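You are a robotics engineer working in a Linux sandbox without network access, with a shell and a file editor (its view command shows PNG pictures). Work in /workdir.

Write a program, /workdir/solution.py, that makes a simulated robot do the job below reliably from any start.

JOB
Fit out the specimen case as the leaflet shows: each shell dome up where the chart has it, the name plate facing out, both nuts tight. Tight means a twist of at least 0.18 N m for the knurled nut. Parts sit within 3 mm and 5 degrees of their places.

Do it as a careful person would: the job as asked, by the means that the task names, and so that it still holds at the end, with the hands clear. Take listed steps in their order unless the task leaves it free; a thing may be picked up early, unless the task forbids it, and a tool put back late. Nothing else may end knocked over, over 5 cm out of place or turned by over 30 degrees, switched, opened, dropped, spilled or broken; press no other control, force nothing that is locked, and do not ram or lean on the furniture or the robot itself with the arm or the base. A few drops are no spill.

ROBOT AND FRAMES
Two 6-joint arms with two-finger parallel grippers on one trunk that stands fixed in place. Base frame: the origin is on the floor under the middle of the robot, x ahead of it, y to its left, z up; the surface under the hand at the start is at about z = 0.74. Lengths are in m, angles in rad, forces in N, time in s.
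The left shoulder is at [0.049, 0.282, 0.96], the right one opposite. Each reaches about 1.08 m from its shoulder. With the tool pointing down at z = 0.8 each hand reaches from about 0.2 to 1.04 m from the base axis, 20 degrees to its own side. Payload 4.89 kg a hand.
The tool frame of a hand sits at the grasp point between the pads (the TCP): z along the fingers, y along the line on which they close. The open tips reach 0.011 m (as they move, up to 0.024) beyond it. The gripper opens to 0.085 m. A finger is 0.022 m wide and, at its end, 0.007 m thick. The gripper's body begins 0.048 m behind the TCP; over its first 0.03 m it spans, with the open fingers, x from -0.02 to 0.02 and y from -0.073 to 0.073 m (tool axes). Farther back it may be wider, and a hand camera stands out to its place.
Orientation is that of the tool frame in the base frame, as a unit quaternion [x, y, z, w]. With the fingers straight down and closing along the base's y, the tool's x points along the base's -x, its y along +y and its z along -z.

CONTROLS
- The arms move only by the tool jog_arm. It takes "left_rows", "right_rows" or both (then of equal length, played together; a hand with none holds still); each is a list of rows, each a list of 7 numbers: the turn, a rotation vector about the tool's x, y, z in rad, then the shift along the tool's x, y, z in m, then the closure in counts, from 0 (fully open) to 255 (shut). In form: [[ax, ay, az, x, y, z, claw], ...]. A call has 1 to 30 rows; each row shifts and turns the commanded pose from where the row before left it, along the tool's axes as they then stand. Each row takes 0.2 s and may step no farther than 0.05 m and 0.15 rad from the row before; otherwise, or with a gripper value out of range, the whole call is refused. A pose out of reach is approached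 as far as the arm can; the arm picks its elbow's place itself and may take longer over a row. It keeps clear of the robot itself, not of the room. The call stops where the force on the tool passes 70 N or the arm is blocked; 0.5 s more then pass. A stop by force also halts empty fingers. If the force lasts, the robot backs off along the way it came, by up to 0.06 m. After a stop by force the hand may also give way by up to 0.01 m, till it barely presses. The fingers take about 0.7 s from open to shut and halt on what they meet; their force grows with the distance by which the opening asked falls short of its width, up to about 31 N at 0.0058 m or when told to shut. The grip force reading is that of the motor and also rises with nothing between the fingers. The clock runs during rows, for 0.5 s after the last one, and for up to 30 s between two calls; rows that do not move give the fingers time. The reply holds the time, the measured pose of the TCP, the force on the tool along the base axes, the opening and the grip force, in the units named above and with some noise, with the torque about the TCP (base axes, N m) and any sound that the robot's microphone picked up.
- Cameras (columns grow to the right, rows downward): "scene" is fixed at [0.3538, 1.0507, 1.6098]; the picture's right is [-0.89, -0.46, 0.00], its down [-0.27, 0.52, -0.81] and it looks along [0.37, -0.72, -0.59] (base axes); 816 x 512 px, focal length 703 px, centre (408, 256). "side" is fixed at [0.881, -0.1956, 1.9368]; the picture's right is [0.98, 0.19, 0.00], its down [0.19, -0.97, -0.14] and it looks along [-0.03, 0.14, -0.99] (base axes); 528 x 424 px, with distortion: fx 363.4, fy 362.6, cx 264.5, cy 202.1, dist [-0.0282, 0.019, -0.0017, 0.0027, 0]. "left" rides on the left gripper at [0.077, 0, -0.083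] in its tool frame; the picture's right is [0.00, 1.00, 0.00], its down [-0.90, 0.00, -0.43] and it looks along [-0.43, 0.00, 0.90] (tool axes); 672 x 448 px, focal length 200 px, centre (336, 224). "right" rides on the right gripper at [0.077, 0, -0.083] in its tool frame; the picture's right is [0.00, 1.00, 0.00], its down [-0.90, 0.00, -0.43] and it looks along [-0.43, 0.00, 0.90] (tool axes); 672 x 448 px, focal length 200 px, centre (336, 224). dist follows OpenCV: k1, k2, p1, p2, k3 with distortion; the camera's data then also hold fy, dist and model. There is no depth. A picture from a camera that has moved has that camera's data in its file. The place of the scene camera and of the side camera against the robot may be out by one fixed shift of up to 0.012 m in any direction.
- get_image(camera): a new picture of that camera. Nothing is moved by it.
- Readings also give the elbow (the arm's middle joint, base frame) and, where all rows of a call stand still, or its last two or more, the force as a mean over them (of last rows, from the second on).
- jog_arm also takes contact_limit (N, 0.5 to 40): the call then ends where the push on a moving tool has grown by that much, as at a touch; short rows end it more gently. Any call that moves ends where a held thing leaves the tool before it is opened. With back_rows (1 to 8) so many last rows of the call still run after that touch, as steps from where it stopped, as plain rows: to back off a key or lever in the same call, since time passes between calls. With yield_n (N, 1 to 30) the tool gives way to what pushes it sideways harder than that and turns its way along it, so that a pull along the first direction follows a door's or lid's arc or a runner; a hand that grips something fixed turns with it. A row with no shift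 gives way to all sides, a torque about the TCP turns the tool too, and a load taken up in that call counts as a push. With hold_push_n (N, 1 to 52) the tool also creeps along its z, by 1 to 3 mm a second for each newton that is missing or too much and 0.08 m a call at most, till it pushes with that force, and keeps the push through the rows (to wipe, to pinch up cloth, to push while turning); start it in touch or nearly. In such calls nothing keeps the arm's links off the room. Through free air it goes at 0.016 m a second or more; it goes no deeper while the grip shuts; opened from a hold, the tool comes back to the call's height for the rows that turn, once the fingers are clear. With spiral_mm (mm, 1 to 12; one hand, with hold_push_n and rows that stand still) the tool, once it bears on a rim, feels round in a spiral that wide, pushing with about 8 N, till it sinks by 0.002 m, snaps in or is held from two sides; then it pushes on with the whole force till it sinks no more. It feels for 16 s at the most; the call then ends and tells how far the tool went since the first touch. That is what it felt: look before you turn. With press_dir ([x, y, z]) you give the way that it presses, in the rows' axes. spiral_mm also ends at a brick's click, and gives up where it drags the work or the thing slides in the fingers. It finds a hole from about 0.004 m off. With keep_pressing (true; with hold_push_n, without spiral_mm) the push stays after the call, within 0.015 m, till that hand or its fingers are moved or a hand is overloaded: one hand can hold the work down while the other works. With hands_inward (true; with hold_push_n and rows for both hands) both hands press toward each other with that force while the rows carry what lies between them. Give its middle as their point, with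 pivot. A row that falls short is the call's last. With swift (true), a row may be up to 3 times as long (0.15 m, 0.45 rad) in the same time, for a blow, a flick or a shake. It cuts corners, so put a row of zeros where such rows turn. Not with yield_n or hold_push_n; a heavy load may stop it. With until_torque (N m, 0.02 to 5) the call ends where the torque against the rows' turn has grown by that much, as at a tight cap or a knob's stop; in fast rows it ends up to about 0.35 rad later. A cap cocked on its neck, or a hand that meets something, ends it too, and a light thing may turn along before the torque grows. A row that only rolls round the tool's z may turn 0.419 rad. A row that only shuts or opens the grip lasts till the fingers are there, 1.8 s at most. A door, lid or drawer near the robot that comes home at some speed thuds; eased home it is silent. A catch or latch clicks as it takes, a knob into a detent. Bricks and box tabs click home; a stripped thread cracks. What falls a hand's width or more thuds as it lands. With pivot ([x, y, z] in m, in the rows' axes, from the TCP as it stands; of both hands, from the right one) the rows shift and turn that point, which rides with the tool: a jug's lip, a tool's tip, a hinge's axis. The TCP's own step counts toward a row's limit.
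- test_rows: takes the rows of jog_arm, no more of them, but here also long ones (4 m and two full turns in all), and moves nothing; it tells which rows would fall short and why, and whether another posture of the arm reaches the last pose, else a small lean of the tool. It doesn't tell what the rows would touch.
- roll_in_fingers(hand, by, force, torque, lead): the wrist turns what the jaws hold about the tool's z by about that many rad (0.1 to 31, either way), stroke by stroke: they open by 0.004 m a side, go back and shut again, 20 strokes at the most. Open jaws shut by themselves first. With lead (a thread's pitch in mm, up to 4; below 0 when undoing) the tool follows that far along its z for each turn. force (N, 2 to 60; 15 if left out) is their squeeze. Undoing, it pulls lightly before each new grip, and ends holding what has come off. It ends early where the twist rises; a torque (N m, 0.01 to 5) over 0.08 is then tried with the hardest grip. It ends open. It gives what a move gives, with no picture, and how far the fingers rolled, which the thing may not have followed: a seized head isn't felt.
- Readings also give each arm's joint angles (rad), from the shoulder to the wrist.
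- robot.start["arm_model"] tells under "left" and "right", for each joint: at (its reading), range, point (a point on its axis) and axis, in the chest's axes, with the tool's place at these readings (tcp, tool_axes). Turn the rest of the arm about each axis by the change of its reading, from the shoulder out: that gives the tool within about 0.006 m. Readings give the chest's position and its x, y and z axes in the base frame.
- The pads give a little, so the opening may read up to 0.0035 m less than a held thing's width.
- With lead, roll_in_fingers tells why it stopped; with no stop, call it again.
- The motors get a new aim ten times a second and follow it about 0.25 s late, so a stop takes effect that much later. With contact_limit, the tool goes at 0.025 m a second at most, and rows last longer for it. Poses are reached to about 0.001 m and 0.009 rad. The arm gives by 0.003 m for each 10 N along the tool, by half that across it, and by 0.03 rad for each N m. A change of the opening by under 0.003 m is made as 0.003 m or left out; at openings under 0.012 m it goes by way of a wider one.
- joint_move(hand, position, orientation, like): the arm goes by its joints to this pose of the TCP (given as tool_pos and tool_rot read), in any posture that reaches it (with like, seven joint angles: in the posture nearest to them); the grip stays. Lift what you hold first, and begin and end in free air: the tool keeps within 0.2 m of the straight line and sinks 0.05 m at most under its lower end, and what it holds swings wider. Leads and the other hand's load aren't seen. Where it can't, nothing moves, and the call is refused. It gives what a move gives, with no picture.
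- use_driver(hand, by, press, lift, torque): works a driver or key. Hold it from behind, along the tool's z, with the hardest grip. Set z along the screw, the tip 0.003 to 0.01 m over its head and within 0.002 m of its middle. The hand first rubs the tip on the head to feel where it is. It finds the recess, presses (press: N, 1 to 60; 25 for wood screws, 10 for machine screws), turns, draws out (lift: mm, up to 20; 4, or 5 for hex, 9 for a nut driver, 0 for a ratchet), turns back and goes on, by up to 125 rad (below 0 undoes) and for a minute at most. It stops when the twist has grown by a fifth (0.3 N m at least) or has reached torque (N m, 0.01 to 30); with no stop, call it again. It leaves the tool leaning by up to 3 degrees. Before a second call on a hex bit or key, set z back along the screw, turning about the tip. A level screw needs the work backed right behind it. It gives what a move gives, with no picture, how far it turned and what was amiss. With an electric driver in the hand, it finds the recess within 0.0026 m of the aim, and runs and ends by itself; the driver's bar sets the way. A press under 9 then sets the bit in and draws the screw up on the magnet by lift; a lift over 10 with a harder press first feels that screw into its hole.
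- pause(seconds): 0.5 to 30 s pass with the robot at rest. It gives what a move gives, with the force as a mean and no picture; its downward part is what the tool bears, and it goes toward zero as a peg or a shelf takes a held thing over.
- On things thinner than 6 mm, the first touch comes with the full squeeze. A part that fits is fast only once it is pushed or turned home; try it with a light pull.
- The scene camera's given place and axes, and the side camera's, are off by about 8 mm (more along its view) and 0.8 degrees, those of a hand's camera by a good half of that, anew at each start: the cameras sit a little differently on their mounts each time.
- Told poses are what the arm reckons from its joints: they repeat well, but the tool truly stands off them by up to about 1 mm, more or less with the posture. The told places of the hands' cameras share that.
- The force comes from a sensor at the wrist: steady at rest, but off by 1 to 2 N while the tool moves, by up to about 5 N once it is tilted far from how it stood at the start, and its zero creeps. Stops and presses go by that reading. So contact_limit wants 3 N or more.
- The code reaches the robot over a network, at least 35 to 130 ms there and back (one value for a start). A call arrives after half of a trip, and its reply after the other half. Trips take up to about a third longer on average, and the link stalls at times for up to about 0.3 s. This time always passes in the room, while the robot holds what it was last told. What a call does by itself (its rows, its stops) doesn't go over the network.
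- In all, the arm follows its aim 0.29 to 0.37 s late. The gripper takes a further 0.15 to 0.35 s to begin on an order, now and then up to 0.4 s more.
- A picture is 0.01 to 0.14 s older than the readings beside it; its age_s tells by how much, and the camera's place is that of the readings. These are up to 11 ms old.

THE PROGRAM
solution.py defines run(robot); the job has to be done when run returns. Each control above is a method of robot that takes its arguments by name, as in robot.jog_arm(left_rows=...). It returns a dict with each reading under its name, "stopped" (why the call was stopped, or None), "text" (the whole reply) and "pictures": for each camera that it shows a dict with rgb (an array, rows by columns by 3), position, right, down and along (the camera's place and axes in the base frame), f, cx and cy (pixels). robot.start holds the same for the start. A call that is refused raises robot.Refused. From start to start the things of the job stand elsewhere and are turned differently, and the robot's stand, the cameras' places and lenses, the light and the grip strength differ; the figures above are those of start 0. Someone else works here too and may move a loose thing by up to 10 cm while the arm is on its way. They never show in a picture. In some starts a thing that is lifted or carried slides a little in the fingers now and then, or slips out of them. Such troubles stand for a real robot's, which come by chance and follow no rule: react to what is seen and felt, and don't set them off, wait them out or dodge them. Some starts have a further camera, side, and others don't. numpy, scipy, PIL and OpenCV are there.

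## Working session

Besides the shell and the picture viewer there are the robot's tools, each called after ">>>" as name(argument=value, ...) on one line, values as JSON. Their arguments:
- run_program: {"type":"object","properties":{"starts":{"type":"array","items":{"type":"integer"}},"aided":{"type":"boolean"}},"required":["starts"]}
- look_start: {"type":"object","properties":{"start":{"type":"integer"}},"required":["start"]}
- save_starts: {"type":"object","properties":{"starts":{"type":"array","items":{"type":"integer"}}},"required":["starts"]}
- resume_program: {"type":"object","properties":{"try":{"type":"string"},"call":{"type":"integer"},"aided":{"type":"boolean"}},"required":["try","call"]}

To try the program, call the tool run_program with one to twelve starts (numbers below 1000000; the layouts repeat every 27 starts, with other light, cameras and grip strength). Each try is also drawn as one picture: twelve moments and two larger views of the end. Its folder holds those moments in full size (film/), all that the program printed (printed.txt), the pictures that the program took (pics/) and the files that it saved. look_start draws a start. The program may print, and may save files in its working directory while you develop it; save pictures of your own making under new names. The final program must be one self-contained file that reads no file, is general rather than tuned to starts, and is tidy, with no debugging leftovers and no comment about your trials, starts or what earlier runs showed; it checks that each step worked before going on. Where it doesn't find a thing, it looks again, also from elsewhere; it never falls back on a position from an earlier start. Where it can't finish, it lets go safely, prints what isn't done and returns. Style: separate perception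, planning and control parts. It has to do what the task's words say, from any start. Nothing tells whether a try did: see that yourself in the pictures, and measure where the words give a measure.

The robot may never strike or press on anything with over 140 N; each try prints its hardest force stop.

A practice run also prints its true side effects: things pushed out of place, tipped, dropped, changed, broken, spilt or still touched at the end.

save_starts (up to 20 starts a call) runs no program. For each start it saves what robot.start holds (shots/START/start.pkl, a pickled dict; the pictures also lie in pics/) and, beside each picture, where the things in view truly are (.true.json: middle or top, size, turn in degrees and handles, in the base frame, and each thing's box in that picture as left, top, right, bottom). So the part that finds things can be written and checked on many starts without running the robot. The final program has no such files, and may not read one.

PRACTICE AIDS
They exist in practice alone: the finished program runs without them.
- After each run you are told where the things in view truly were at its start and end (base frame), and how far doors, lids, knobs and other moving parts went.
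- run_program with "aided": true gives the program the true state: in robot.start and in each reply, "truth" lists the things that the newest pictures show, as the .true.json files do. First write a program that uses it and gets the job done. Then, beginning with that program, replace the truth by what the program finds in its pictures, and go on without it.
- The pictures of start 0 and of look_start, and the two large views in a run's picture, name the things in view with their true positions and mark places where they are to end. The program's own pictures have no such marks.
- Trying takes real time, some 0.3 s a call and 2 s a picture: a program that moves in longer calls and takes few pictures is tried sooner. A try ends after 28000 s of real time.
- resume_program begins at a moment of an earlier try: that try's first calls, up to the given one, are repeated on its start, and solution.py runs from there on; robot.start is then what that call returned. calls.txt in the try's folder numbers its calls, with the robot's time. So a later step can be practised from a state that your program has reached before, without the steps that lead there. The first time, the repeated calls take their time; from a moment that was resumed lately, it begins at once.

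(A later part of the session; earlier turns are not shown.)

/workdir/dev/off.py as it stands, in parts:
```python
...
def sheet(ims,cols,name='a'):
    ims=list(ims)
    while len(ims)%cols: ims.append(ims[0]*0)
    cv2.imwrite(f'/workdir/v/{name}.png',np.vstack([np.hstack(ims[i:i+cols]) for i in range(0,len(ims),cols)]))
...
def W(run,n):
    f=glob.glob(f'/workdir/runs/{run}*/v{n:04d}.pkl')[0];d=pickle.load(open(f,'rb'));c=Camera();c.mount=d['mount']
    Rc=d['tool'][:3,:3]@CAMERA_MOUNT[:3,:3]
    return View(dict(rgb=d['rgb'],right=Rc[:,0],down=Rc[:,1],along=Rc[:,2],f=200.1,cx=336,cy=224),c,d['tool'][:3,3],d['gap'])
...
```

```bash
cd /workdir/dev; sed -n 300,580p src/g_job.py
```

```text
            if proud < -3 * MM:
                raise Trouble("the name plate is not in its holder")
            if proud < 2.5 * MM:
                return
            plate.pose = raised(self.case.pose @ SEAT_PLATE, proud)
            self.grip_strip(hand, plate, grip_at(0, 0, max(31 * MM - proud, 21 * MM), 0, 0, 4 * MM))
        raise Trouble("the name plate didn't go into its holder")

    # ---- Shells and nuts

    def loose(self, pieces):
        return [piece for piece in pieces if piece not in self.pieces or not self.in_case(self.pieces[piece].pose)]

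    def survey_shells(self):
        hand, y = self.take_turn(self.left), self.case.pose[1, 3]
        stations = ((0.88, 0.2, 0.92), (0.86, 0.45, 0.95), (0.74, 0.36, 0.92))
        views = [self.look_from(hand, tool_pose(x, y + dy, z)) for x, dy, z in stations]
        for name, (pose, score) in find_shells(views, self.loose(SHELLS.values()), self.obstacles()[:3]).items():
            note("found", name, ps(pose), score)
            self.pieces[SHELLS[name]] = Body(SHELLS[name].bulk, pose)

    def survey_nuts(self):
        hand, y = self.take_turn(self.right), self.rack[1, 3]
        stations = ((0.74, -0.1, 0.93), (0.88, -0.28, 0.95), (0.74, -0.3, 0.93))
        views = [self.look_from(hand, tool_pose(x, y + dy, z)) for x, dy, z in stations]
        for nut, pose in zip(self.loose(NUTS), find_nuts(views, self.obstacles()[:3])):
            note("found", nut.name, ps(pose))
            self.pieces[nut] = Body(nut.bulk, pose)

    def place_of(self, piece):
        if piece not in self.pieces:
            self.survey_nuts() if piece in NUTS else self.survey_shells()
        if piece not in self.pieces:
            raise Trouble(f"the {piece.name} wasn't found")
        return self.on_ground(self.pieces[piece].pose)

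    def sight(self, hand, piece):
        """Finds a piece exactly, from straight above."""
        for _ in range(4):
            rough = self.place_of(piece)
            lean = least_lean(hand.side, rough)
            view = self.look_from(hand, look_pose(hand.side, rough, 0.165 + 0.03 * (lean > 0), 0, lean))
            if self.in_case(rough) and piece not in NUTS:
                self.refit(self.case, view, self.seated)
            least = 0.35 if self.in_case(rough) else 0.55
            for radius in (0.02, 0.11):
                pose, score = locate_piece(view, piece, rough, radius)
                note("sight", piece.name, radius, ps(pose), score, "in case", ps(inverse(self.case.pose) @ pose), self.true(piece, pose))
                if score > least:
                    break
            else:
                break
            self.pieces[piece].pose = self.on_ground(pose)
            if distance(pose, rough) < 0.012:
                return
        del self.pieces[piece]
        raise Trouble(f"the {piece.name} is not where it was")

    def take_piece(self, hand, piece, yaws=None):
        pose = self.pieces[piece].pose
        grip, width = piece_grip(hand.side, piece, pose, self.obstacles(piece), yaws)
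        hand.opening = width + (0.004 if self.in_case(pose) else 0.012)
        spare = tip_reach(width) - tip_reach(hand.opening)
        hand.travel(raised(grip, 0.045 if self.in_case(pose) else 0.03))
        short = hand.touch(raised(grip, -spare - 0.004), 3)
        note("take", piece.name, "width", width / MM, "short", short / MM, "yaw", tool_yaw(grip) / DEG)
        if short > 0.009:
            raise Trouble(f"the fingers met something beside the {piece.name}")
        hand.rise(spare + 0.0004)
        hand.grasp(self.pieces[piece], 12 * MM, OPEN)
        note("gap", hand.gap / MM)

    def put_down(self, hand, pose, height=0.0):
        """Lowers the load until it bears, or to that height, and lets go."""
        short = hand.touch(raised(pose, height or -0.004), 3)
        note("put", short / MM, hand.gap / MM)
        hand.set_opening(hand.gap + 0.0045)
        hand.rise(0.035, 0.01)

    def relay(self, hand, piece, other):
        """Brings a piece to where the other hand, which may be the same, can take it upright."""
        start = self.pieces[piece].pose
        spot = free_spot({hand.side, other.side}, start, self.obstacles(piece))
        self.take_piece(hand, piece)
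        pose = shifted(hand.pose, spot[:3, 3] - start[:3, 3])
        hand.carry(raised(pose, 0.012))
        self.put_down(hand, pose)

    def hands_for(self, start, place):
        """The hand that takes a piece where it lies, and the hand that puts it in its place."""
        hands = (self.left, self.right)
        costs = {(taker, putter): least_lean(taker.side, start) + 9 * least_lean(putter.side, place)
                 + 0.01 * (taker is not putter) + 0.001 * (taker.aim[2, 3] > 0.97) for taker in hands for putter in hands}
        return min(costs, key=costs.get)

    def fetch(self, piece, place):
        """Sees to it that a hand which reaches the place can take the piece upright. Returns that hand."""
        for _ in range(3):
            hand, putter = self.hands_for(self.place_of(piece), place)
            self.sight(self.take_turn(hand), piece)
            pose = self.pieces[piece].pose
            if self.in_case(pose) or hand is putter and not least_lean(hand.side, pose):
                return hand
            self.relay(hand, piece, putter)
        raise Trouble(f"the {piece.name} could not be brought within reach")

    def steer(self, hand, shell, place):
        """Moves a shell within its cell, with the fingertips on its dome."""
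        pose = self.pieces[shell].pose
        cell = self.case.pose @ nearest_cell(inverse(self.case.pose) @ pose)
        grip, hand.opening = steering_grip(shell, pose, flat(*cell[:2, 3], yaw_of(self.case.pose), cell[2, 3]))
        hand.travel(raised(grip, 0.035))
        short = hand.touch(raised(grip, -0.005), 3)
        angle = wrap(yaw_of(inverse(pose) @ place), np.pi) * shell.oblong
        note("steer", short / MM, angle / DEG, (place[:2, 3] - pose[:2, 3]) / MM)
        hand.go(flat(*place[:2, 3], angle) @ flat(*-pose[:2, 3]) @ hand.aim, step=0.003)
        hand.rise(0.035, 0.01)
        self.pieces[shell].pose = place

    def place_shell(self, shell):
        seat, steered = cell_seat(shell.name), 0
        for _ in range(8):
            hand = self.fetch(shell, self.case.pose @ seat)
            pose, place = self.pieces[shell].pose, self.case.pose @ seat
            diagonals = yaw_of(self.case.pose) + np.array([DIAGONAL, -DIAGONAL])
            yaws = None
            if self.in_case(pose):
                cell = self.case.pose @ nearest_cell(inverse(self.case.pose) @ pose)
                at_home = distance(cell, place) < MM
                if not at_home:
                    place = flat(*cell[:2, 3], diagonals[0], cell[2, 3])
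                    yaws = np.array([yaw_of(pose)]) if shell.oblong else diagonals
                if not in_place(shell, pose, place) and steered < 3:
                    self.steer(hand, shell, place)
                    steered += 1
                    continue
                if at_home:
                    return
            self.take_piece(hand, shell, yaws)
            place, steered = self.case.pose @ seat, 0
            yaw = (tool_yaw(hand.tool_at(place)) if shell.oblong
                   else min(diagonals, key=lambda diagonal: abs(wrap(diagonal, np.pi) - tool_yaw(hand.aim))))
            hand.carry(raised(tool_for(place, hand.in_hand, yaw), 0.04))
            self.refit(self.case, hand.look(), self.seated)
            goal = tool_for(self.case.pose @ seat, hand.in_hand, yaw + yaw_of(inverse(place) @ self.case.pose @ seat))
            hand.go(raised(goal, 0.04))
            self.put_down(hand, goal, release_height(shell))
        raise Trouble(f"the {shell.name} didn't come to its place")

    # ---- Lid and nuts

    def fit_lid(self):
        seat = inverse(self.case.pose) @ squared(self.case.pose @ SEAT_LID)
        hand = self.grip_knob(self.case.pose @ seat)
        hand.go(pulled_in("right", raised(hand.aim, 0.02)), step=0.01)
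        self.lid.freedom = LID_IN_FINGERS
        for radius in (2.2 * MM, 3 * MM, 3 * MM):
            hand.carry(raised(hand.tool_at(self.case.pose @ seat), STUD_TOP - CASE_TOP + 0.006))
            self.line_up(hand, seat, 0.7 * MM)
            hand.touch(raised(hand.aim, TABLE + STUD_TOP - 0.0015 - self.lid.pose[2, 3]), 3, 0.001)
            hand.go(*spiral(hand.aim, radius, 3 * MM))
            hand.touch(raised(hand.aim, -0.02), 8)
            hand.check_hold()
            note("lid", ps(inverse(self.case.pose @ seat) @ self.lid.pose))
            if self.lid.pose[2, 3] < TABLE + CASE_TOP + 2.5 * MM:
                hand.set_opening(0.04)
                hand.rise(0.03)
                self.lid.pose = self.case.pose @ seat
                return
        raise Trouble("the lid didn't go down over the studs")

    def follow_lid(self, view):
        """Finds the shut case by its lid."""
        before = self.lid.pose
        self.refit(self.lid, view)
        self.case.pose = self.lid.pose @ inverse(before) @ self.case.pose

    def nut_seat(self, nut):
        return sorted(SEAT_NUTS, key=lambda seat: -(self.case.pose @ seat)[1, 3])[NUTS.index(nut)]

    def start_nut(self, nut):
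        """Sets a nut on its stud, and keeps hold of it."""
        seat = self.nut_seat(nut)
        hand = self.fetch(nut, self.case.pose @ seat)
        self.take_piece(hand, nut)
        above = at_height(seat, STUD_TOP + 0.006)
        hand.carry(tool_for(self.case.pose @ above, hand.in_hand, 0))
        self.follow_lid(hand.look())
        hand.go(tool_for(self.case.pose @ above, hand.in_hand, 0))
        hand.touch(raised(hand.aim, -0.015), 3, 0.001)
        for radius in (2 * MM, 3.5 * MM, 5 * MM, None):
            hand.check_hold()
            note("nut", ps(inverse(self.case.pose @ seat) @ hand.load.pose))
            if hand.load.pose[2, 3] < TABLE + STUD_TOP - 3.5 * MM:
                return hand
            if radius:
                hand.go(*spiral(hand.aim, radius, 1.5 * MM))
                hand.touch(raised(hand.aim, -0.009), 3, 0.001)
        raise Trouble("a nut didn't go onto its stud")

    def regrip_nut(self, nut):
        seat = self.nut_seat(nut)
        hand = self.take_turn(self.hands_for(self.case.pose @ seat, self.case.pose @ seat)[1])
        self.follow_lid(self.look_from(hand, look_pose(hand.side, self.case.pose @ seat, 0.2)))
        self.pieces[nut].pose = raised(self.case.pose @ seat, self.on_studs[nut])
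        grip = flat(*self.pieces[nut].pose[:2, 3], 0, self.pieces[nut].pose[2, 3]) @ grip_at(0, 0, 2 * MM, 0, 0, 0.026)
        hand.opening = 0.038
        hand.travel(raised(grip, 0.025))
        hand.touch(grip)
        hand.grasp(self.pieces[nut], 20 * MM, 30 * MM)
        return hand

    def fit_nut(self, nut):
        hand = self.regrip_nut(nut) if nut in self.on_studs else self.start_nut(nut)
        self.on_studs[nut], torque = 0.0, nut_torque(hand.squeeze)
        tight = any(hand.screw(31, 1.0, torque) for _ in range(4))
        hand.unwind()
        if torque < MOST_TORQUE:
            hand.set_opening(0)
            hand.move(hand.aim @ flat(0, 0, 0.3), step=0.005, until_torque=MOST_TORQUE)
            hand.set_opening(0.036)
        probe = self.case.pose @ self.nut_seat(nut) @ grip_at(0, 0, NUT_HEIGHT, -yaw_of(self.case.pose), 0, 0.015)
        hand.rise(0.025)
        hand.set_opening(0.015)
        proud = self.on_studs[nut] = hand.touch(raised(probe, -0.006), 3) - 6 * MM
        hand.rise(0.03)
        note("proud", proud / MM, tight)
        if proud < -4 * MM:
            del self.on_studs[nut], self.pieces[nut]
            raise Trouble("a nut is not on its stud")
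        if proud > 2.5 * MM or not tight:
            raise Trouble("a nut is not tight on the lid")

    def return_case(self):
        target = squared(self.case_start @ SEAT_LID)
        hand = self.grip_knob(target)
        before = self.lid.pose
        hand.move(hand.tool_at(target), step=0.005, contact_limit=15)
        hand.set_opening(0.04)
        hand.rise(0.03)
        self.lid.pose = at_height(levelled(self.lid.pose), target[2, 3])
        self.case.pose = self.lid.pose @ inverse(before) @ self.case.pose

    # ---- The whole job

    def let_go(self):
        """Sets down what a hand still holds, and draws both hands back."""
        for hand in (self.left, self.right):
            if hand.opening == 0:
                hand.set_opening(0)
            if hand.pinching:
                hand.touch(raised(hand.aim, -0.08), 3)
                hand.set_opening(hand.gap + 0.006)
            hand.move(pulled_in(hand.side, at_height(hand.aim, max(CLEAR_Z, hand.aim[2, 3]))))

    def keep_trying(self, name, step, *arguments):
        for _ in range(4):
            try:
                step(*arguments)
                note(self.checkpoint(name))
                return True
            except Trouble as trouble:
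                print(f"{name}: {trouble}")
                self.let_go()
        return False

    def steps(self):
        yield "finding the things", self.survey
        yield "bringing the case within reach", self.bring_case_near
        for hand in (self.left, self.right):
            yield f"calibrating the {hand.side} camera", self.recalibrate, hand
        yield "long divider", self.fit_long
        for number in range(4):
            yield f"short divider {number + 1}", self.fit_short, number
        for shell in sorted(SHELLS.values(), key=lambda shell: (self.case.pose @ cell_seat(shell.name))[1, 3]):
            yield shell.name, self.place_shell, shell
        yield "name plate", self.fit_plate
        yield "lid", self.fit_lid
        for nut in NUTS:
            yield nut.name, self.fit_nut, nut
        yield "putting the case back", self.return_case
```

```bash
cd /workdir/dev; cat check.py sh0.py lg.sh; python3 check.py 027; python3 check.py 027 open | grep -A3 37; ls ../runs | tail -30; nproc
```

```text
# python3 check.py 027  -> errors of the parts against their seats, from the logged truth
from off import *
for run in sorted(glob.glob(f'/workdir/runs/{sys.argv[1]}*')):
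    for which in sys.argv[2:] or ['final']:
        try: T=json.load(open(run+f'/{which}.json'))
        except Exception: print(run[-9:],'none');continue
        if not T: continue
        P=lambda t: flat(*t['centre'][:2],t['yaw']*DEG,t['foot_top_z'][0])
        c=[t for t in T if t['name']=='specimen case'][0];C=P(c)@flat(0,3*MM)
        sh=[np.array(t['centre'][:2]) for t in T if t['name']=='short divider']
        sh=[p for p in sh if np.hypot(*(p-C[:2,3]))<.11]
        if len(sh)==4:
            u=C[:2,0];sh.sort(key=lambda p:p@u);d=(sh[3]-sh[0])*3+(sh[2]-sh[1]);C=flat(*(np.mean(sh,0)+C[:2,3])/2,np.arctan2(d[1],d[0])*.5+.5*(yaw_of(C) if abs(yaw_of(C))<3 else 0),TABLE)
        out=[]
        for t in T:
            o=inverse(C)@P(t)
            if t['name'] in SHELLS:
                o=inverse(cell_seat(t['name']))@o;e=np.hypot(*o[:2,3])/MM;y=wrap(yaw_of(o),np.pi)/DEG
                out.append('%s %.1f'%(t['name'].split()[1][:4]+('T' if 'turban' in t['name'] else ''),e)+('/%d'%round(y) if SHELLS[t['name']].oblong else '')+('!' if e>3 or SHELLS[t['name']].oblong and abs(y)>5 else '')+(' tilt%s'%t['tilt'] if t['tilt'] else ''))
            elif t['name']!='specimen case':
                seats={'long divider':[SEAT_LONG],'short divider':SEAT_SHORTS,'name plate':[SEAT_PLATE]}[t['name']]
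                e=min(np.linalg.norm((inverse(s)@o)[:3,3]) for s in seats)/MM
                if e>2 or t['tilt']: out.append('%s %.1f tilt %s!'%(t['name'],e,t['tilt']))
        print(run.split('_')[-1][5:],' '.join(out))
# collects all sight views with truth -> shells.pkl
from off import *
import re
D=[]
for run in sorted(glob.glob('/workdir/runs/027*'))+sorted(glob.glob('/workdir/runs/029*')):
    n=None;seen=set()
    for l in open(run+'/log.txt'):
        if 'get_image' in l: n=int(l.split()[0])
        m=re.match(r'\s+# sight (.*?) 0\.\d+ \((\S+) (\S+) (\S+) yaw (\S+)\) (\S+) in case',l)
        if m and m[1] in SHELLS and n not in seen:
            seen.add(n);d=pickle.load(open(f'{run}/v{n:04d}.pkl','rb'))
            t=[t for t in d['truth'] or [] if t['name']==m[1]]
            got=flat(float(m[2])*MM,float(m[3])*MM,float(m[5])*DEG,float(m[4])*MM)
            T=flat(*t[0]['centre'][:2],t[0]['yaw']*DEG,got[2,3]) if t else None
            D.append(dict(run=run.split('/')[-1],n=n,name=m[1],got=got,true=T,score=float(m[6]),incase=got[2,3]>.745,tool=d['tool'],mount=d['mount']))
pickle.dump(D,open('shells.pkl','wb'))
for name in SHELLS:
    for ic in (False,True):
        E=[d for d in D if d['name']==name and d['incase']==ic and d['true'] is not None and distance(d['got'],d['true'])<.008 and np.linalg.norm((d['tool']@d['mount'])[:2,3]-d['true'][:2,3])<.02]
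        if not E: continue
        o=np.array([[*(inverse(d['true'])@d['got'])[:2,3]/MM,*(d['got']-d['true'])[:2,3]/MM,wrap(yaw_of(inverse(d['true'])@d['got']),np.pi*(.4 if 'star' in name else 1))/DEG] for d in E])
        print('%-15s %5s n=%2d own'%(name,'case' if ic else 'table',len(E)),np.round(o.mean(0)[:2],1),np.round(o.std(0)[:2],1),'base',np.round(o.mean(0)[2:4],1),'yaw %.1f +- %.1f'%(o[:,4].mean(),o[:,4].std()) if SHELLS[name].oblong or 'star' in name else '')
#!/bin/bash
# lg.sh run from to
f=$(ls -d /workdir/runs/$1*|head -1)/log.txt
awk -v a=$2 -v b=$3 '{ if ($1 ~ /^[0-9]+$/) n=$1; if (n>=a && n<=b) print }' $f | sed -e 's/| \(left\|right\) joints allow[^]]*\]//' -e 's/jog_arm //' -e 's/; the commanded pose now.*got//' -e 's/ None//' -e 's/ {}//' | cut -c1-${4:-230}
32 scal 2.2 paua 1.8/4 muss 1.0/2 cock 0.7 urch 0.5 cowr 1.6/-1 snaiT 2.2 snai 0.2 star 1.1
33 scal 0.9 paua 1.7/4 muss 0.8/0 cock 1.7 urch 0.6 cowr 0.8/-4 snaiT 2.5 snai 1.2 star 2.0
34 scal 1.3 paua 4.2/3! muss 0.3/1 cock 0.2 urch 1.6 cowr 0.4/-7! snaiT 1.2 snai 0.8 star 1.3
35 scal 2.3 paua 1.6/2 muss 1.3/-2 cock 1.6 urch 1.5 cowr 1.0/-2 snaiT 0.9 snai 1.4 star 308.3!
36 scal 1.1 paua 0.8/5! muss 1.8/2 cock 1.6 urch 1.4 cowr 1.4/4 snaiT 2.8 snai 1.7 star 1.5
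37 scal 11.9! paua 1.8/3 muss 1.3/3 cock 1.5 urch 2.5 cowr 5.0/8! snaiT 1.1 snai 1.2 star 3.2!
38 scal 1.7 paua 2.3/4 muss 1.9/0 cock 1.3 urch 1.6 cowr 0.5/-6! snaiT 1.2 snai 0.2 star 2.6
39 scal 2.2 paua 1.6/3 muss 0.7/1 cock 1.5 urch 2.0 cowr 1.3/2 snaiT 0.3 snai 0.6 star 377.1!
40 scal 1.1 paua 0.4/3 muss 0.2/3 cock 1.8 urch 1.4 cowr 1.6/-2 snaiT 1.2 snai 1.6 star 1.4
41 long divider 270.9 tilt 0! short divider 352.6 tilt 0! short divider 322.3 tilt 0! short divider 293.2 tilt 0! short divider 269.1 tilt 0! name plate 360.0 tilt 0! scal 268.7! paua 269.8/8! muss 397.1/70! cock 553.1! urch 588.4! cowr 320.8/-50! snaiT 178.4! snai 394.9! star 641.6!
42 short divider 283.5 tilt 0! scal 1.1 paua 2.7/2 muss 0.5/1 cock 2.1 urch 1.1 cowr 2.5/12! snaiT 1.5 snai 0.5 star 3.0!
43 scal 0.7 paua 3.4/5! muss 1.6/0 cock 1.7 urch 1.3 cowr 0.8/-5 snaiT 1.4 snai 1.5 star 3.3!
37 scal 2.6 paua 2.8/3 muss 0.4/2 cock 1.5 urch 1.2 cowr 1.3/7! snaiT 0.6 snai 1.7 star 2.3
38 scal 1.4 paua 2.2/4 muss 1.1/0 cock 0.2 urch 1.2 cowr 1.2/-6! snaiT 0.3 snai 0.3 star 2.1
39 scal 2.1 paua 2.6/3 muss 1.2/1 cock 0.9 urch 0.9 cowr 2.0/2 snaiT 0.5 snai 1.4 star 472.5!
40 scal 0.4 paua 1.2/2 muss 1.4/2 cock 1.8 urch 0.7 cowr 0.4/-3 snaiT 1.5 snai 1.6 star 0.9
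014_start0
015_start0
016_start0
017_start0
018_start0
019_start0
020_start0
021_start0
022_start0
023_start0
024_start0
025_start0
026_start100
026_start101
026_start102
026_start103
026_start104
026_start113
027_start32
027_start33
027_start34
027_start35
027_start36
027_start37
027_start38
027_start39
027_start40
027_start41
027_start42
027_start43
2
```

```bash
cd /workdir/dev; grep -n "#!" ../runs/027_start37/log.txt; ./lg.sh 027_start37 385 440 260
```

```text
606:   #! first nut: a nut didn't go onto its stud
385 right 9 t 769.7 [0.6597, -0.2313, 0.776] [-0.003, 1.0, 0.0, 0.0] F [-0.4, -1.0, -0.4] M [0.12, -0.07, 0.0] gap 0.0248 20.6 
386 right 7 {'contact_limit': 3} t 771.8 [0.6598, -0.2313, 0.7637] [-0.003, 1.0, 0.0, 0.0] F [0.3, -0.6, 0.6] M [0.06, -0.01, -0.01] gap 0.0248 20.8 stopped in row 7 (right hand): the force on the tool changed by as much as was asked
   # put 3.67 24.80
387 right 1 t 773.1 [0.6598, -0.2313, 0.7637] [-0.007, 1.0, 0.0, 0.0] F [0.0, -0.5, 0.3] M [0.02, -0.01, 0.0] gap 0.0292 0.1 
388 right 4 t 774.7 [0.66, -0.2312, 0.7986] [-0.007, 1.0, 0.0, 0.001] F [-0.3, -0.6, -0.1] M [0.05, -0.03, 0.0] gap 0.0292 0.1 
389 right 11 t 777.6 [0.5599, -0.5013, 0.9809] [0.001, 1.0, -0.001, 0.002] F [-0.1, 0.2, -0.6] M [-0.05, -0.01, -0.01] gap 0.0848 0.0 
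390 left 21 t 782.5 [0.7151, -0.2077, 0.8193] [-0.002, 1.0, 0.001, -0.001] F [1.1, 0.4, 0.2] M [-0.07, 0.19, 0.03] gap 0.0848 0.0 
391 get_image left
   # sight first nut 0.02 (659.6 -232.3 740.0 yaw 0.00) 1.24 in case (297.2 -73.9 0.0 yaw 86.97) 
392 left 5 t 784.6 [0.6603, -0.2316, 0.793] [-0.002, 1.0, 0.0, 0.0] F [1.0, 0.1, 0.1] M [-0.03, 0.16, 0.04] gap 0.0376 0.1 
393 left 15 {'contact_limit': 3} t 788.2 [0.6605, -0.2318, 0.7633] [-0.002, 1.0, 0.0, 0.0] F [1.0, 0.4, 0.6] M [-0.08, 0.14, 0.03] gap 0.0376 0.1 stopped in row 15 (left hand): the force on the tool changed by as much as was asked
   # take first nut width 26.00 short 5.05 yaw -0.00
394 left 1 t 789.1 [0.6606, -0.2318, 0.764] [-0.002, 1.0, -0.001, 0.0] F [0.8, 0.4, 0.1] M [-0.08, 0.13, 0.05] gap 0.0376 0.0 
395 left 1 t 790.5 [0.6607, -0.2318, 0.7642] [-0.002, 1.0, -0.001, 0.0] F [0.9, 0.7, 0.5] M [-0.08, 0.13, 0.06] gap 0.0248 20.7 
   # gap 24.80
396 left 28 t 796.8 [0.7094, 0.244, 0.8292] [-0.002, 1.0, 0.003, -0.002] F [1.0, 0.1, -0.4] M [-0.03, 0.15, 0.03] gap 0.0252 20.8 
397 left 1 t 797.7 [0.7095, 0.2428, 0.8245] [-0.002, 1.0, 0.003, -0.002] F [1.1, 0.0, -0.2] M [-0.03, 0.18, 0.03] gap 0.0252 20.9 
398 get_image left
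   # refit lid 0 (717.0 68.7 778.4 yaw -87.13) 0.76 164 moved 0.71
399 left 1 t 798.8 [0.7095, 0.2428, 0.8247] [-0.002, 1.0, 0.003, -0.002] F [1.0, 0.1, -0.1] M [-0.04, 0.16, 0.03] gap 0.0252 20.9 
400 left 16 {'contact_limit': 3} t 801.0 [0.7088, 0.2436, 0.8209] [-0.002, 1.0, 0.003, -0.002] F [0.9, 0.3, 0.6] M [-0.05, 0.11, 0.04] gap 0.0252 20.5 stopped in row 8 (left hand): the force on the tool changed by as much as was asked
   # nut (-0.9 -0.7 14.3 yaw 87.13)
401 left 28 t 807.3 [0.7073, 0.2427, 0.8209] [-0.002, 1.0, 0.003, -0.002] F [0.9, 0.2, 0.0] M [-0.04, 0.16, 0.05] gap 0.0252 21.1 
402 left 13 t 810.6 [0.7099, 0.244, 0.821] [-0.002, 1.0, 0.003, -0.002] F [0.9, 0.0, 0.9] M [-0.06, 0.1, 0.04] gap 0.0252 20.8 
403 left 10 {'contact_limit': 3} t 811.9 [0.7094, 0.2436, 0.821] [-0.002, 1.0, 0.003, -0.002] F [1.2, 0.3, 0.5] M [-0.06, 0.14, 0.03] gap 0.0252 21.0 stopped in row 3 (left hand): the force on the tool changed by as much as was asked
   # nut (-0.8 -0.1 14.4 yaw 87.13)
404 left 28 t 818.2 [0.7066, 0.2431, 0.821] [-0.002, 1.0, 0.003, -0.002] F [1.3, 0.1, 0.2] M [-0.05, 0.2, 0.03] gap 0.0252 21.0 
405 left 13 t 821.6 [0.7099, 0.2427, 0.8205] [-0.003, 1.0, 0.001, -0.001] F [2.2, -2.3, 0.7] M [-0.11, 0.14, 0.04] gap 0.0252 21.0 
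406 left 10 {'contact_limit': 3} t 822.8 [0.7096, 0.243, 0.8209] [-0.003, 1.0, 0.002, -0.002] F [1.0, -0.4, 1.1] M [-0.08, 0.17, 0.02] gap 0.0252 21.1 stopped in row 3 (left hand): the force on the tool changed by as much as was asked
   # nut (-0.2 0.1 14.3 yaw 87.25)
407 left 28 t 829.1 [0.7047, 0.2429, 0.8207] [-0.002, 1.0, 0.002, -0.001] F [1.1, 0.4, 0.1] M [-0.1, 0.17, 0.05] gap 0.0252 20.7 
408 left 13 t 832.4 [0.7097, 0.2427, 0.8206] [-0.003, 1.0, 0.0, -0.001] F [3.0, -2.2, 2.0] M [-0.08, 0.17, 0.05] gap 0.0252 20.9 
409 left 10 {'contact_limit': 3} t 833.7 [0.7094, 0.2423, 0.8203] [-0.002, 1.0, 0.001, -0.002] F [1.3, -0.8, 1.3] M [-0.02, 0.23, 0.04] gap 0.0252 20.9 stopped in row 3 (left hand): the force on the tool changed by as much as was asked
   # nut (0.6 -0.1 13.7 yaw 87.13)
   #! first nut: a nut didn't go onto its stud
410 left 1 t 834.7 [0.7095, 0.2422, 0.8202] [-0.002, 1.0, 0.002, -0.001] F [1.2, -0.3, 0.4] M [-0.03, 0.2, 0.05] gap 0.0252 21.0 
411 left 28 {'contact_limit': 3} t 835.8 [0.7092, 0.2421, 0.8201] [-0.002, 1.0, 0.001, -0.002] F [1.3, -0.5, 0.6] M [-0.07, 0.19, 0.04] gap 0.0252 20.4 stopped in row 3 (left hand): the force on the tool changed by as much as was asked
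412 left 1 t 837.6 [0.7092, 0.2422, 0.8202] [-0.002, 1.0, 0.002, -0.002] F [1.3, 0.2, 0.3] M [-0.03, 0.21, 0.03] gap 0.0312 0.2 
413 left 1 t 838.5 [0.7089, 0.2424, 0.8305] [-0.002, 1.0, 0.002, -0.001] F [1.2, -0.2, -0.3] M [0.01, 0.18, 0.03] gap 0.0312 0.2 
414 right 1 t 839.4 [0.5602, -0.5003, 0.9809] [0.001, 1.0, -0.001, 0.002] F [0.1, -0.5, -0.2] M [0.05, -0.02, -0.03] gap 0.0848 0.0 
415 left 4 t 841.8 [0.7842, 0.2423, 0.8218] [-0.002, 1.0, 0.002, -0.002] F [0.9, -0.2, 0.0] M [0.0, 0.16, 0.04] gap 0.0852 0.0 
416 get_image left
   # sight first nut 0.02 (708.1 240.7 782.0 yaw 0.00) 0.89 in case (-172.3 -0.3 42.0 yaw 87.13) 
417 left 4 t 844.1 [0.7077, 0.2407, 0.8509] [-0.003, 1.0, 0.001, -0.002] F [1.3, 0.3, 0.2] M [-0.05, 0.2, 0.04] gap 0.0296 0.0 
418 left 20 {'contact_limit': 3} t 848.7 [0.7076, 0.2411, 0.8057] [-0.003, 1.0, 0.001, -0.002] F [1.3, 0.3, 1.4] M [-0.03, 0.2, 0.06] gap 0.0296 0.1 stopped in row 20 (left hand): the force on the tool changed by as much as was asked
   # take first nut width 26.00 short 4.63 yaw -0.00
419 left 1 t 849.6 [0.7076, 0.241, 0.8057] [-0.003, 1.0, 0.001, -0.002] F [1.4, 0.0, 0.3] M [-0.01, 0.21, 0.06] gap 0.0296 0.0 
420 left 1 t 851.0 [0.7075, 0.241, 0.8065] [-0.003, 1.0, 0.001, -0.002] F [1.0, 0.0, 0.8] M [-0.03, 0.19, 0.04] gap 0.0252 20.7 
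   # gap 25.20
421 left 4 t 852.5 [0.707, 0.2428, 0.8252] [-0.003, 1.0, 0.001, -0.002] F [1.3, 0.1, -0.4] M [-0.03, 0.2, 0.05] gap 0.0252 21.6 
422 get_image left
   # refit lid 0 (716.7 70.1 778.7 yaw -87.05) 0.80 168 moved 1.49
423 left 1 t 853.6 [0.7073, 0.2442, 0.8249] [-0.003, 1.0, 0.001, -0.002] F [1.2, 0.0, -0.2] M [-0.03, 0.18, 0.04] gap 0.0252 20.5 
424 left 16 {'contact_limit': 3} t 857.5 [0.7068, 0.2447, 0.813] [-0.003, 1.0, 0.001, -0.002] F [1.1, 0.2, 0.7] M [-0.07, 0.16, 0.04] gap 0.0252 20.6 stopped in row 16 (left hand): the force on the tool changed by as much as was asked
   # nut (-0.6 -0.3 6.1 yaw 87.05)
425 roll_in_fingers left 0 {'hand': 'left', 'by': 31, 'lead': 1.0, 'torque': 0.21630000000000002} t 923.3 [0.7072, 0.2421, 0.8108] [0.984, 0.175, 0.007, -0.002] F [0.8, 0.4, 0.0] M [-0.08, 0.13, 0.04] gap 0.0384 0.0 | fingers rolled: 18.5 strokes: 7
426 roll_in_fingers left 0 {'hand': 'left', 'by': 31, 'lead': 1.0, 'torque': 0.21630000000000002} t 986.8 [0.706, 0.242, 0.809] [0.984, 0.176, 0.005, 0.004] F [1.1, 0.4, 0.0] M [-0.07, 0.2, 0.03] gap 0.0384 0.0 | fingers rolled: 15.708 strokes: 6
427 roll_in_fingers left 0 {'hand': 'left', 'by': 31, 'lead': 1.0, 'torque': 0.21630000000000002} t 1045.0 [0.7073, 0.2417, 0.8076] [-0.022, 1.0, -0.001, 0.008] F [1.3, 0.5, -0.3] M [-0.13, 0.2, 0.03] gap 0.0384 0.0 the twist at the wrist rose to the torque as
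428 left 14 t 1048.6 [0.7073, 0.2416, 0.8076] [-0.044, 0.999, -0.001, 0.008] F [1.1, 0.6, -0.4] M [-0.13, 0.17, 0.04] gap 0.0384 0.0 
429 left 1 t 1049.9 [0.7073, 0.2417, 0.8076] [-0.044, 0.999, 0.0, 0.008] F [1.2, 1.1, -0.1] M [0.03, 0.24, 0.07] gap 0.0252 21.1 
430 left 15 {'until_torque': 0.28} t 1052.3 [0.7072, 0.2417, 0.8076] [-0.003, 1.0, 0.0, 0.008] F [1.0, 0.5, -0.4] M [-0.21, 0.17, -0.04] gap 0.0252 21.2 stopped in row 6 (left hand): the torque grew by the amount asked; the commanded pose is now the measured o
431 left 1 t 1053.7 [0.7072, 0.2417, 0.8076] [-0.005, 1.0, -0.001, 0.008] F [1.1, 0.4, -0.3] M [-0.1, 0.18, 0.04] gap 0.0364 0.0 
432 left 1 t 1054.6 [0.7072, 0.2416, 0.8322] [-0.005, 1.0, -0.001, 0.008] F [0.6, 0.5, -0.5] M [-0.13, 0.12, 0.01] gap 0.0364 0.1 
433 left 1 t 1055.9 [0.7072, 0.2416, 0.8323] [-0.005, 1.0, -0.001, 0.008] F [0.6, 0.6, -0.5] M [-0.13, 0.12, 0.02] gap 0.0144 0.1 
434 left 7 {'contact_limit': 3} t 1057.8 [0.7074, 0.243, 0.8226] [-0.005, 1.0, 0.0, 0.001] F [1.1, 0.4, 0.3] M [-0.08, 0.22, 0.04] gap 0.0144 0.1 stopped in row 6 (left hand): the force on the tool changed by as much as was asked
435 left 1 t 1058.7 [0.7075, 0.243, 0.8524] [-0.005, 1.0, 0.0, 0.002] F [0.8, 0.7, -1.0] M [-0.13, 0.13, 0.03] gap 0.0144 0.2 
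   # proud 0.74 True
   # DONE first nut
436 left 11 t 1062.5 [0.5595, 0.4995, 0.9805] [-0.001, 1.0, -0.001, -0.001] F [1.3, 0.2, -0.2] M [-0.03, 0.21, 0.04] gap 0.0844 0.0 
437 right 11 t 1065.5 [0.8674, -0.4231, 0.8226] [0.001, 1.0, -0.001, 0.001] F [0.0, -0.5, -0.1] M [0.02, 0.01, -0.02] gap 0.0848 0.1 
438 get_image right
   # sight second nut 0.02 (790.3 -422.2 740.0 yaw 0.00) 1.30 in case (495.5 48.1 0.0 yaw 87.05) 
439 right 4 t 1067.2 [0.7909, -0.4229, 0.7948] [0.001, 1.0, -0.001, 0.002] F [0.1, -0.8, -0.6] M [0.08, 0.01, -0.01] gap 0.0376 0.0 
440 right 15 {'contact_limit': 3} t 1070.8 [0.7914, -0.4227, 0.7627] [0.001, 1.0, 0.0, 0.002] F [-0.4, -1.0, 0.1] M [0.13, -0.09, 0.0] gap 0.0376 0.0 stopped in row 15 (right hand): the force on the tool changed by as much as was asked
   # take second nut width 26.00 short 4.51 yaw -0.00
```

```bash
cd /workdir/dev; cat > t1.py <<'E'
from off import *
ims=[]
for r,n in (('027_start37',398),('027_start37',416),('027_start37',422)):
    v=W(r,n);im=v.rgb[150:400,211:461,::-1].astype(np.uint8);ims.append(cv2.resize(im,None,fx=2,fy=2,interpolation=cv2.INTER_CUBIC))
sheet(ims,3)
E
python3 t1.py; ./lg.sh 027_start37 440 480 200 | tail -42
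```

```text
440 right 15 {'contact_limit': 3} t 1070.8 [0.7914, -0.4227, 0.7627] [0.001, 1.0, 0.0, 0.002] F [-0.4, -1.0, 0.1] M [0.13, -0.09, 0.0] gap 0.0376 0.0 stopped in row 15 (right hand): the force on the t
   # take second nut width 26.00 short 4.51 yaw -0.00
441 right 1 t 1071.8 [0.7913, -0.4228, 0.7638] [0.001, 1.0, -0.001, 0.002] F [-0.3, -0.8, -0.3] M [0.09, -0.07, 0.0] gap 0.0376 0.1 
442 right 1 t 1073.1 [0.7913, -0.4227, 0.7639] [0.001, 1.0, 0.0, 0.002] F [-0.3, -0.6, 0.1] M [0.1, -0.07, -0.01] gap 0.026 20.7 
   # gap 26.00
443 right 22 t 1078.2 [0.7268, -0.1047, 0.823] [0.001, 1.0, 0.0, 0.002] F [-0.5, -0.7, -0.2] M [0.05, -0.09, -0.02] gap 0.026 20.7 
444 get_image right
   # refit lid 0 (716.5 69.3 778.2 yaw -86.86) 0.81 161 moved 0.86
445 right 1 t 1079.3 [0.7274, -0.1055, 0.8232] [0.001, 1.0, 0.0, 0.002] F [-0.4, -0.9, 0.0] M [0.07, -0.06, -0.01] gap 0.026 21.1 
446 right 16 {'contact_limit': 3} t 1082.7 [0.727, -0.1055, 0.8116] [0.001, 1.0, 0.0, 0.002] F [-0.7, -0.5, -2.4] M [0.04, -0.1, -0.01] gap 0.026 20.9 stopped in row 14 (right hand): the force on the 
   # nut (0.6 -0.1 5.3 yaw 86.86)
447 roll_in_fingers right 0 {'hand': 'right', 'by': 31, 'lead': 1.0, 'torque': 0.21945} t 1148.2 [0.727, -0.1056, 0.8114] [0.941, 0.338, -0.006, -0.003] F [-0.1, -0.8, 0.3] M [0.1, -0.02, 0.01] gap 0.
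448 roll_in_fingers right 0 {'hand': 'right', 'by': 31, 'lead': 1.0, 'torque': 0.21945} t 1212.3 [0.7275, -0.1057, 0.8085] [0.942, 0.335, -0.007, -0.005] F [-0.1, -0.1, 0.3] M [-0.02, -0.01, -0.01] ga
449 roll_in_fingers right 0 {'hand': 'right', 'by': 31, 'lead': 1.0, 'torque': 0.21945} t 1276.4 [0.7266, -0.1056, 0.8063] [0.966, 0.259, -0.006, -0.005] F [-0.6, -1.1, -0.8] M [0.12, -0.1, -0.01] gap
450 roll_in_fingers right 0 {'hand': 'right', 'by': 31, 'lead': 1.0, 'torque': 0.21945} t 1299.1 [0.7263, -0.1056, 0.8063] [-0.042, 0.999, 0.001, -0.007] F [-0.5, -0.3, -0.2] M [0.01, -0.08, -0.02] ga
451 right 14 t 1302.6 [0.7261, -0.1055, 0.8062] [0.001, 1.0, 0.002, -0.007] F [-0.6, 0.1, -0.3] M [-0.04, -0.1, -0.01] gap 0.0384 0.1 
452 right 1 t 1304.2 [0.7261, -0.1056, 0.8063] [0.001, 1.0, 0.002, -0.007] F [0.1, 0.1, 0.0] M [-0.14, -0.13, 0.05] gap 0.0256 21.1 
453 right 15 {'until_torque': 0.28} t 1309.1 [0.7261, -0.1055, 0.8062] [0.149, 0.989, 0.002, -0.008] F [-0.7, 0.3, -0.7] M [0.0, -0.06, 0.07] gap 0.0256 20.6 
454 right 1 t 1310.4 [0.7261, -0.1055, 0.8062] [0.149, 0.989, 0.002, -0.008] F [-0.5, -0.4, -0.7] M [0.05, -0.06, 0.0] gap 0.0356 0.0 
455 right 1 t 1311.3 [0.727, -0.1056, 0.8315] [0.149, 0.989, 0.002, -0.007] F [-0.2, -0.3, -0.5] M [0.01, -0.01, -0.01] gap 0.0356 0.0 
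456 right 1 t 1312.9 [0.727, -0.1056, 0.8315] [0.149, 0.989, 0.002, -0.007] F [-0.3, -0.2, -0.4] M [0.0, -0.04, -0.01] gap 0.0144 0.1 
457 right 28 {'contact_limit': 3} t 1317.5 [0.7264, -0.1051, 0.8223] [0.064, 0.998, 0.002, -0.002] F [-0.3, -0.3, 0.1] M [0.01, -0.05, 0.0] gap 0.0144 0.0 stopped in row 20 (right hand): the force on 
458 right 1 t 1318.4 [0.726, -0.1053, 0.8524] [0.06, 0.998, 0.002, -0.002] F [-0.7, -0.5, -0.5] M [0.04, -0.1, 0.0] gap 0.0144 0.0 
   # proud 0.41 True
   # DONE second nut
459 right 7 t 1321.6 [0.793, 0.069, 0.8843] [-0.001, 1.0, 0.0, 0.0] F [-1.1, -0.9, 0.0] M [0.1, -0.16, -0.02] gap 0.0848 0.1 
460 get_image right
   # refit lid 0 (717.2 68.3 776.7 yaw -86.74) 0.82 250 moved 1.17
461 right 5 t 1324.2 [0.7095, 0.0673, 0.8363] [-0.031, 0.987, 0.006, 0.157] F [-0.6, -0.1, 0.0] M [-0.03, -0.07, 0.0] gap 0.04 0.0 
462 right 11 {'contact_limit': 4.0} t 1327.2 [0.71, 0.0671, 0.8109] [-0.031, 0.987, 0.006, 0.156] F [-0.9, -0.9, 0.8] M [0.08, -0.13, 0.04] gap 0.04 0.0 
463 right 1 t 1328.5 [0.7099, 0.0675, 0.8108] [-0.031, 0.987, 0.007, 0.156] F [-1.0, 1.3, 0.3] M [0.11, -0.11, 0.05] gap 0.0228 20.3 
464 right 28 {'contact_limit': 15} t 1334.8 [0.8478, 0.0537, 0.8101] [-0.011, 0.988, 0.003, 0.155] F [-3.7, -1.2, 0.1] M [0.22, 0.0, 0.07] gap 0.0228 20.8 
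465 right 10 {'contact_limit': 15} t 1337.6 [0.8982, 0.049, 0.8102] [-0.003, 0.988, 0.002, 0.153] F [-3.4, -0.2, -1.8] M [-0.07, -0.02, -0.02] gap 0.0228 20.5 
466 right 1 t 1338.9 [0.8975, 0.0493, 0.8121] [-0.002, 0.988, 0.004, 0.157] F [-1.4, -1.3, -0.1] M [0.14, -0.22, 0.04] gap 0.0404 0.1 
467 right 1 t 1339.8 [0.8978, 0.0492, 0.8419] [-0.002, 0.988, 0.004, 0.157] F [-0.4, -0.5, -0.3] M [0.03, -0.07, -0.02] gap 0.0404 0.1 
   # DONE putting the case back
468 right 19 t 1345.2 [0.5593, -0.5007, 0.9795] [-0.001, 1.0, 0.002, 0.0] F [-0.1, 0.4, 0.0] M [-0.08, -0.02, -0.01] gap 0.0848 0.2 
469 get_image scene
```

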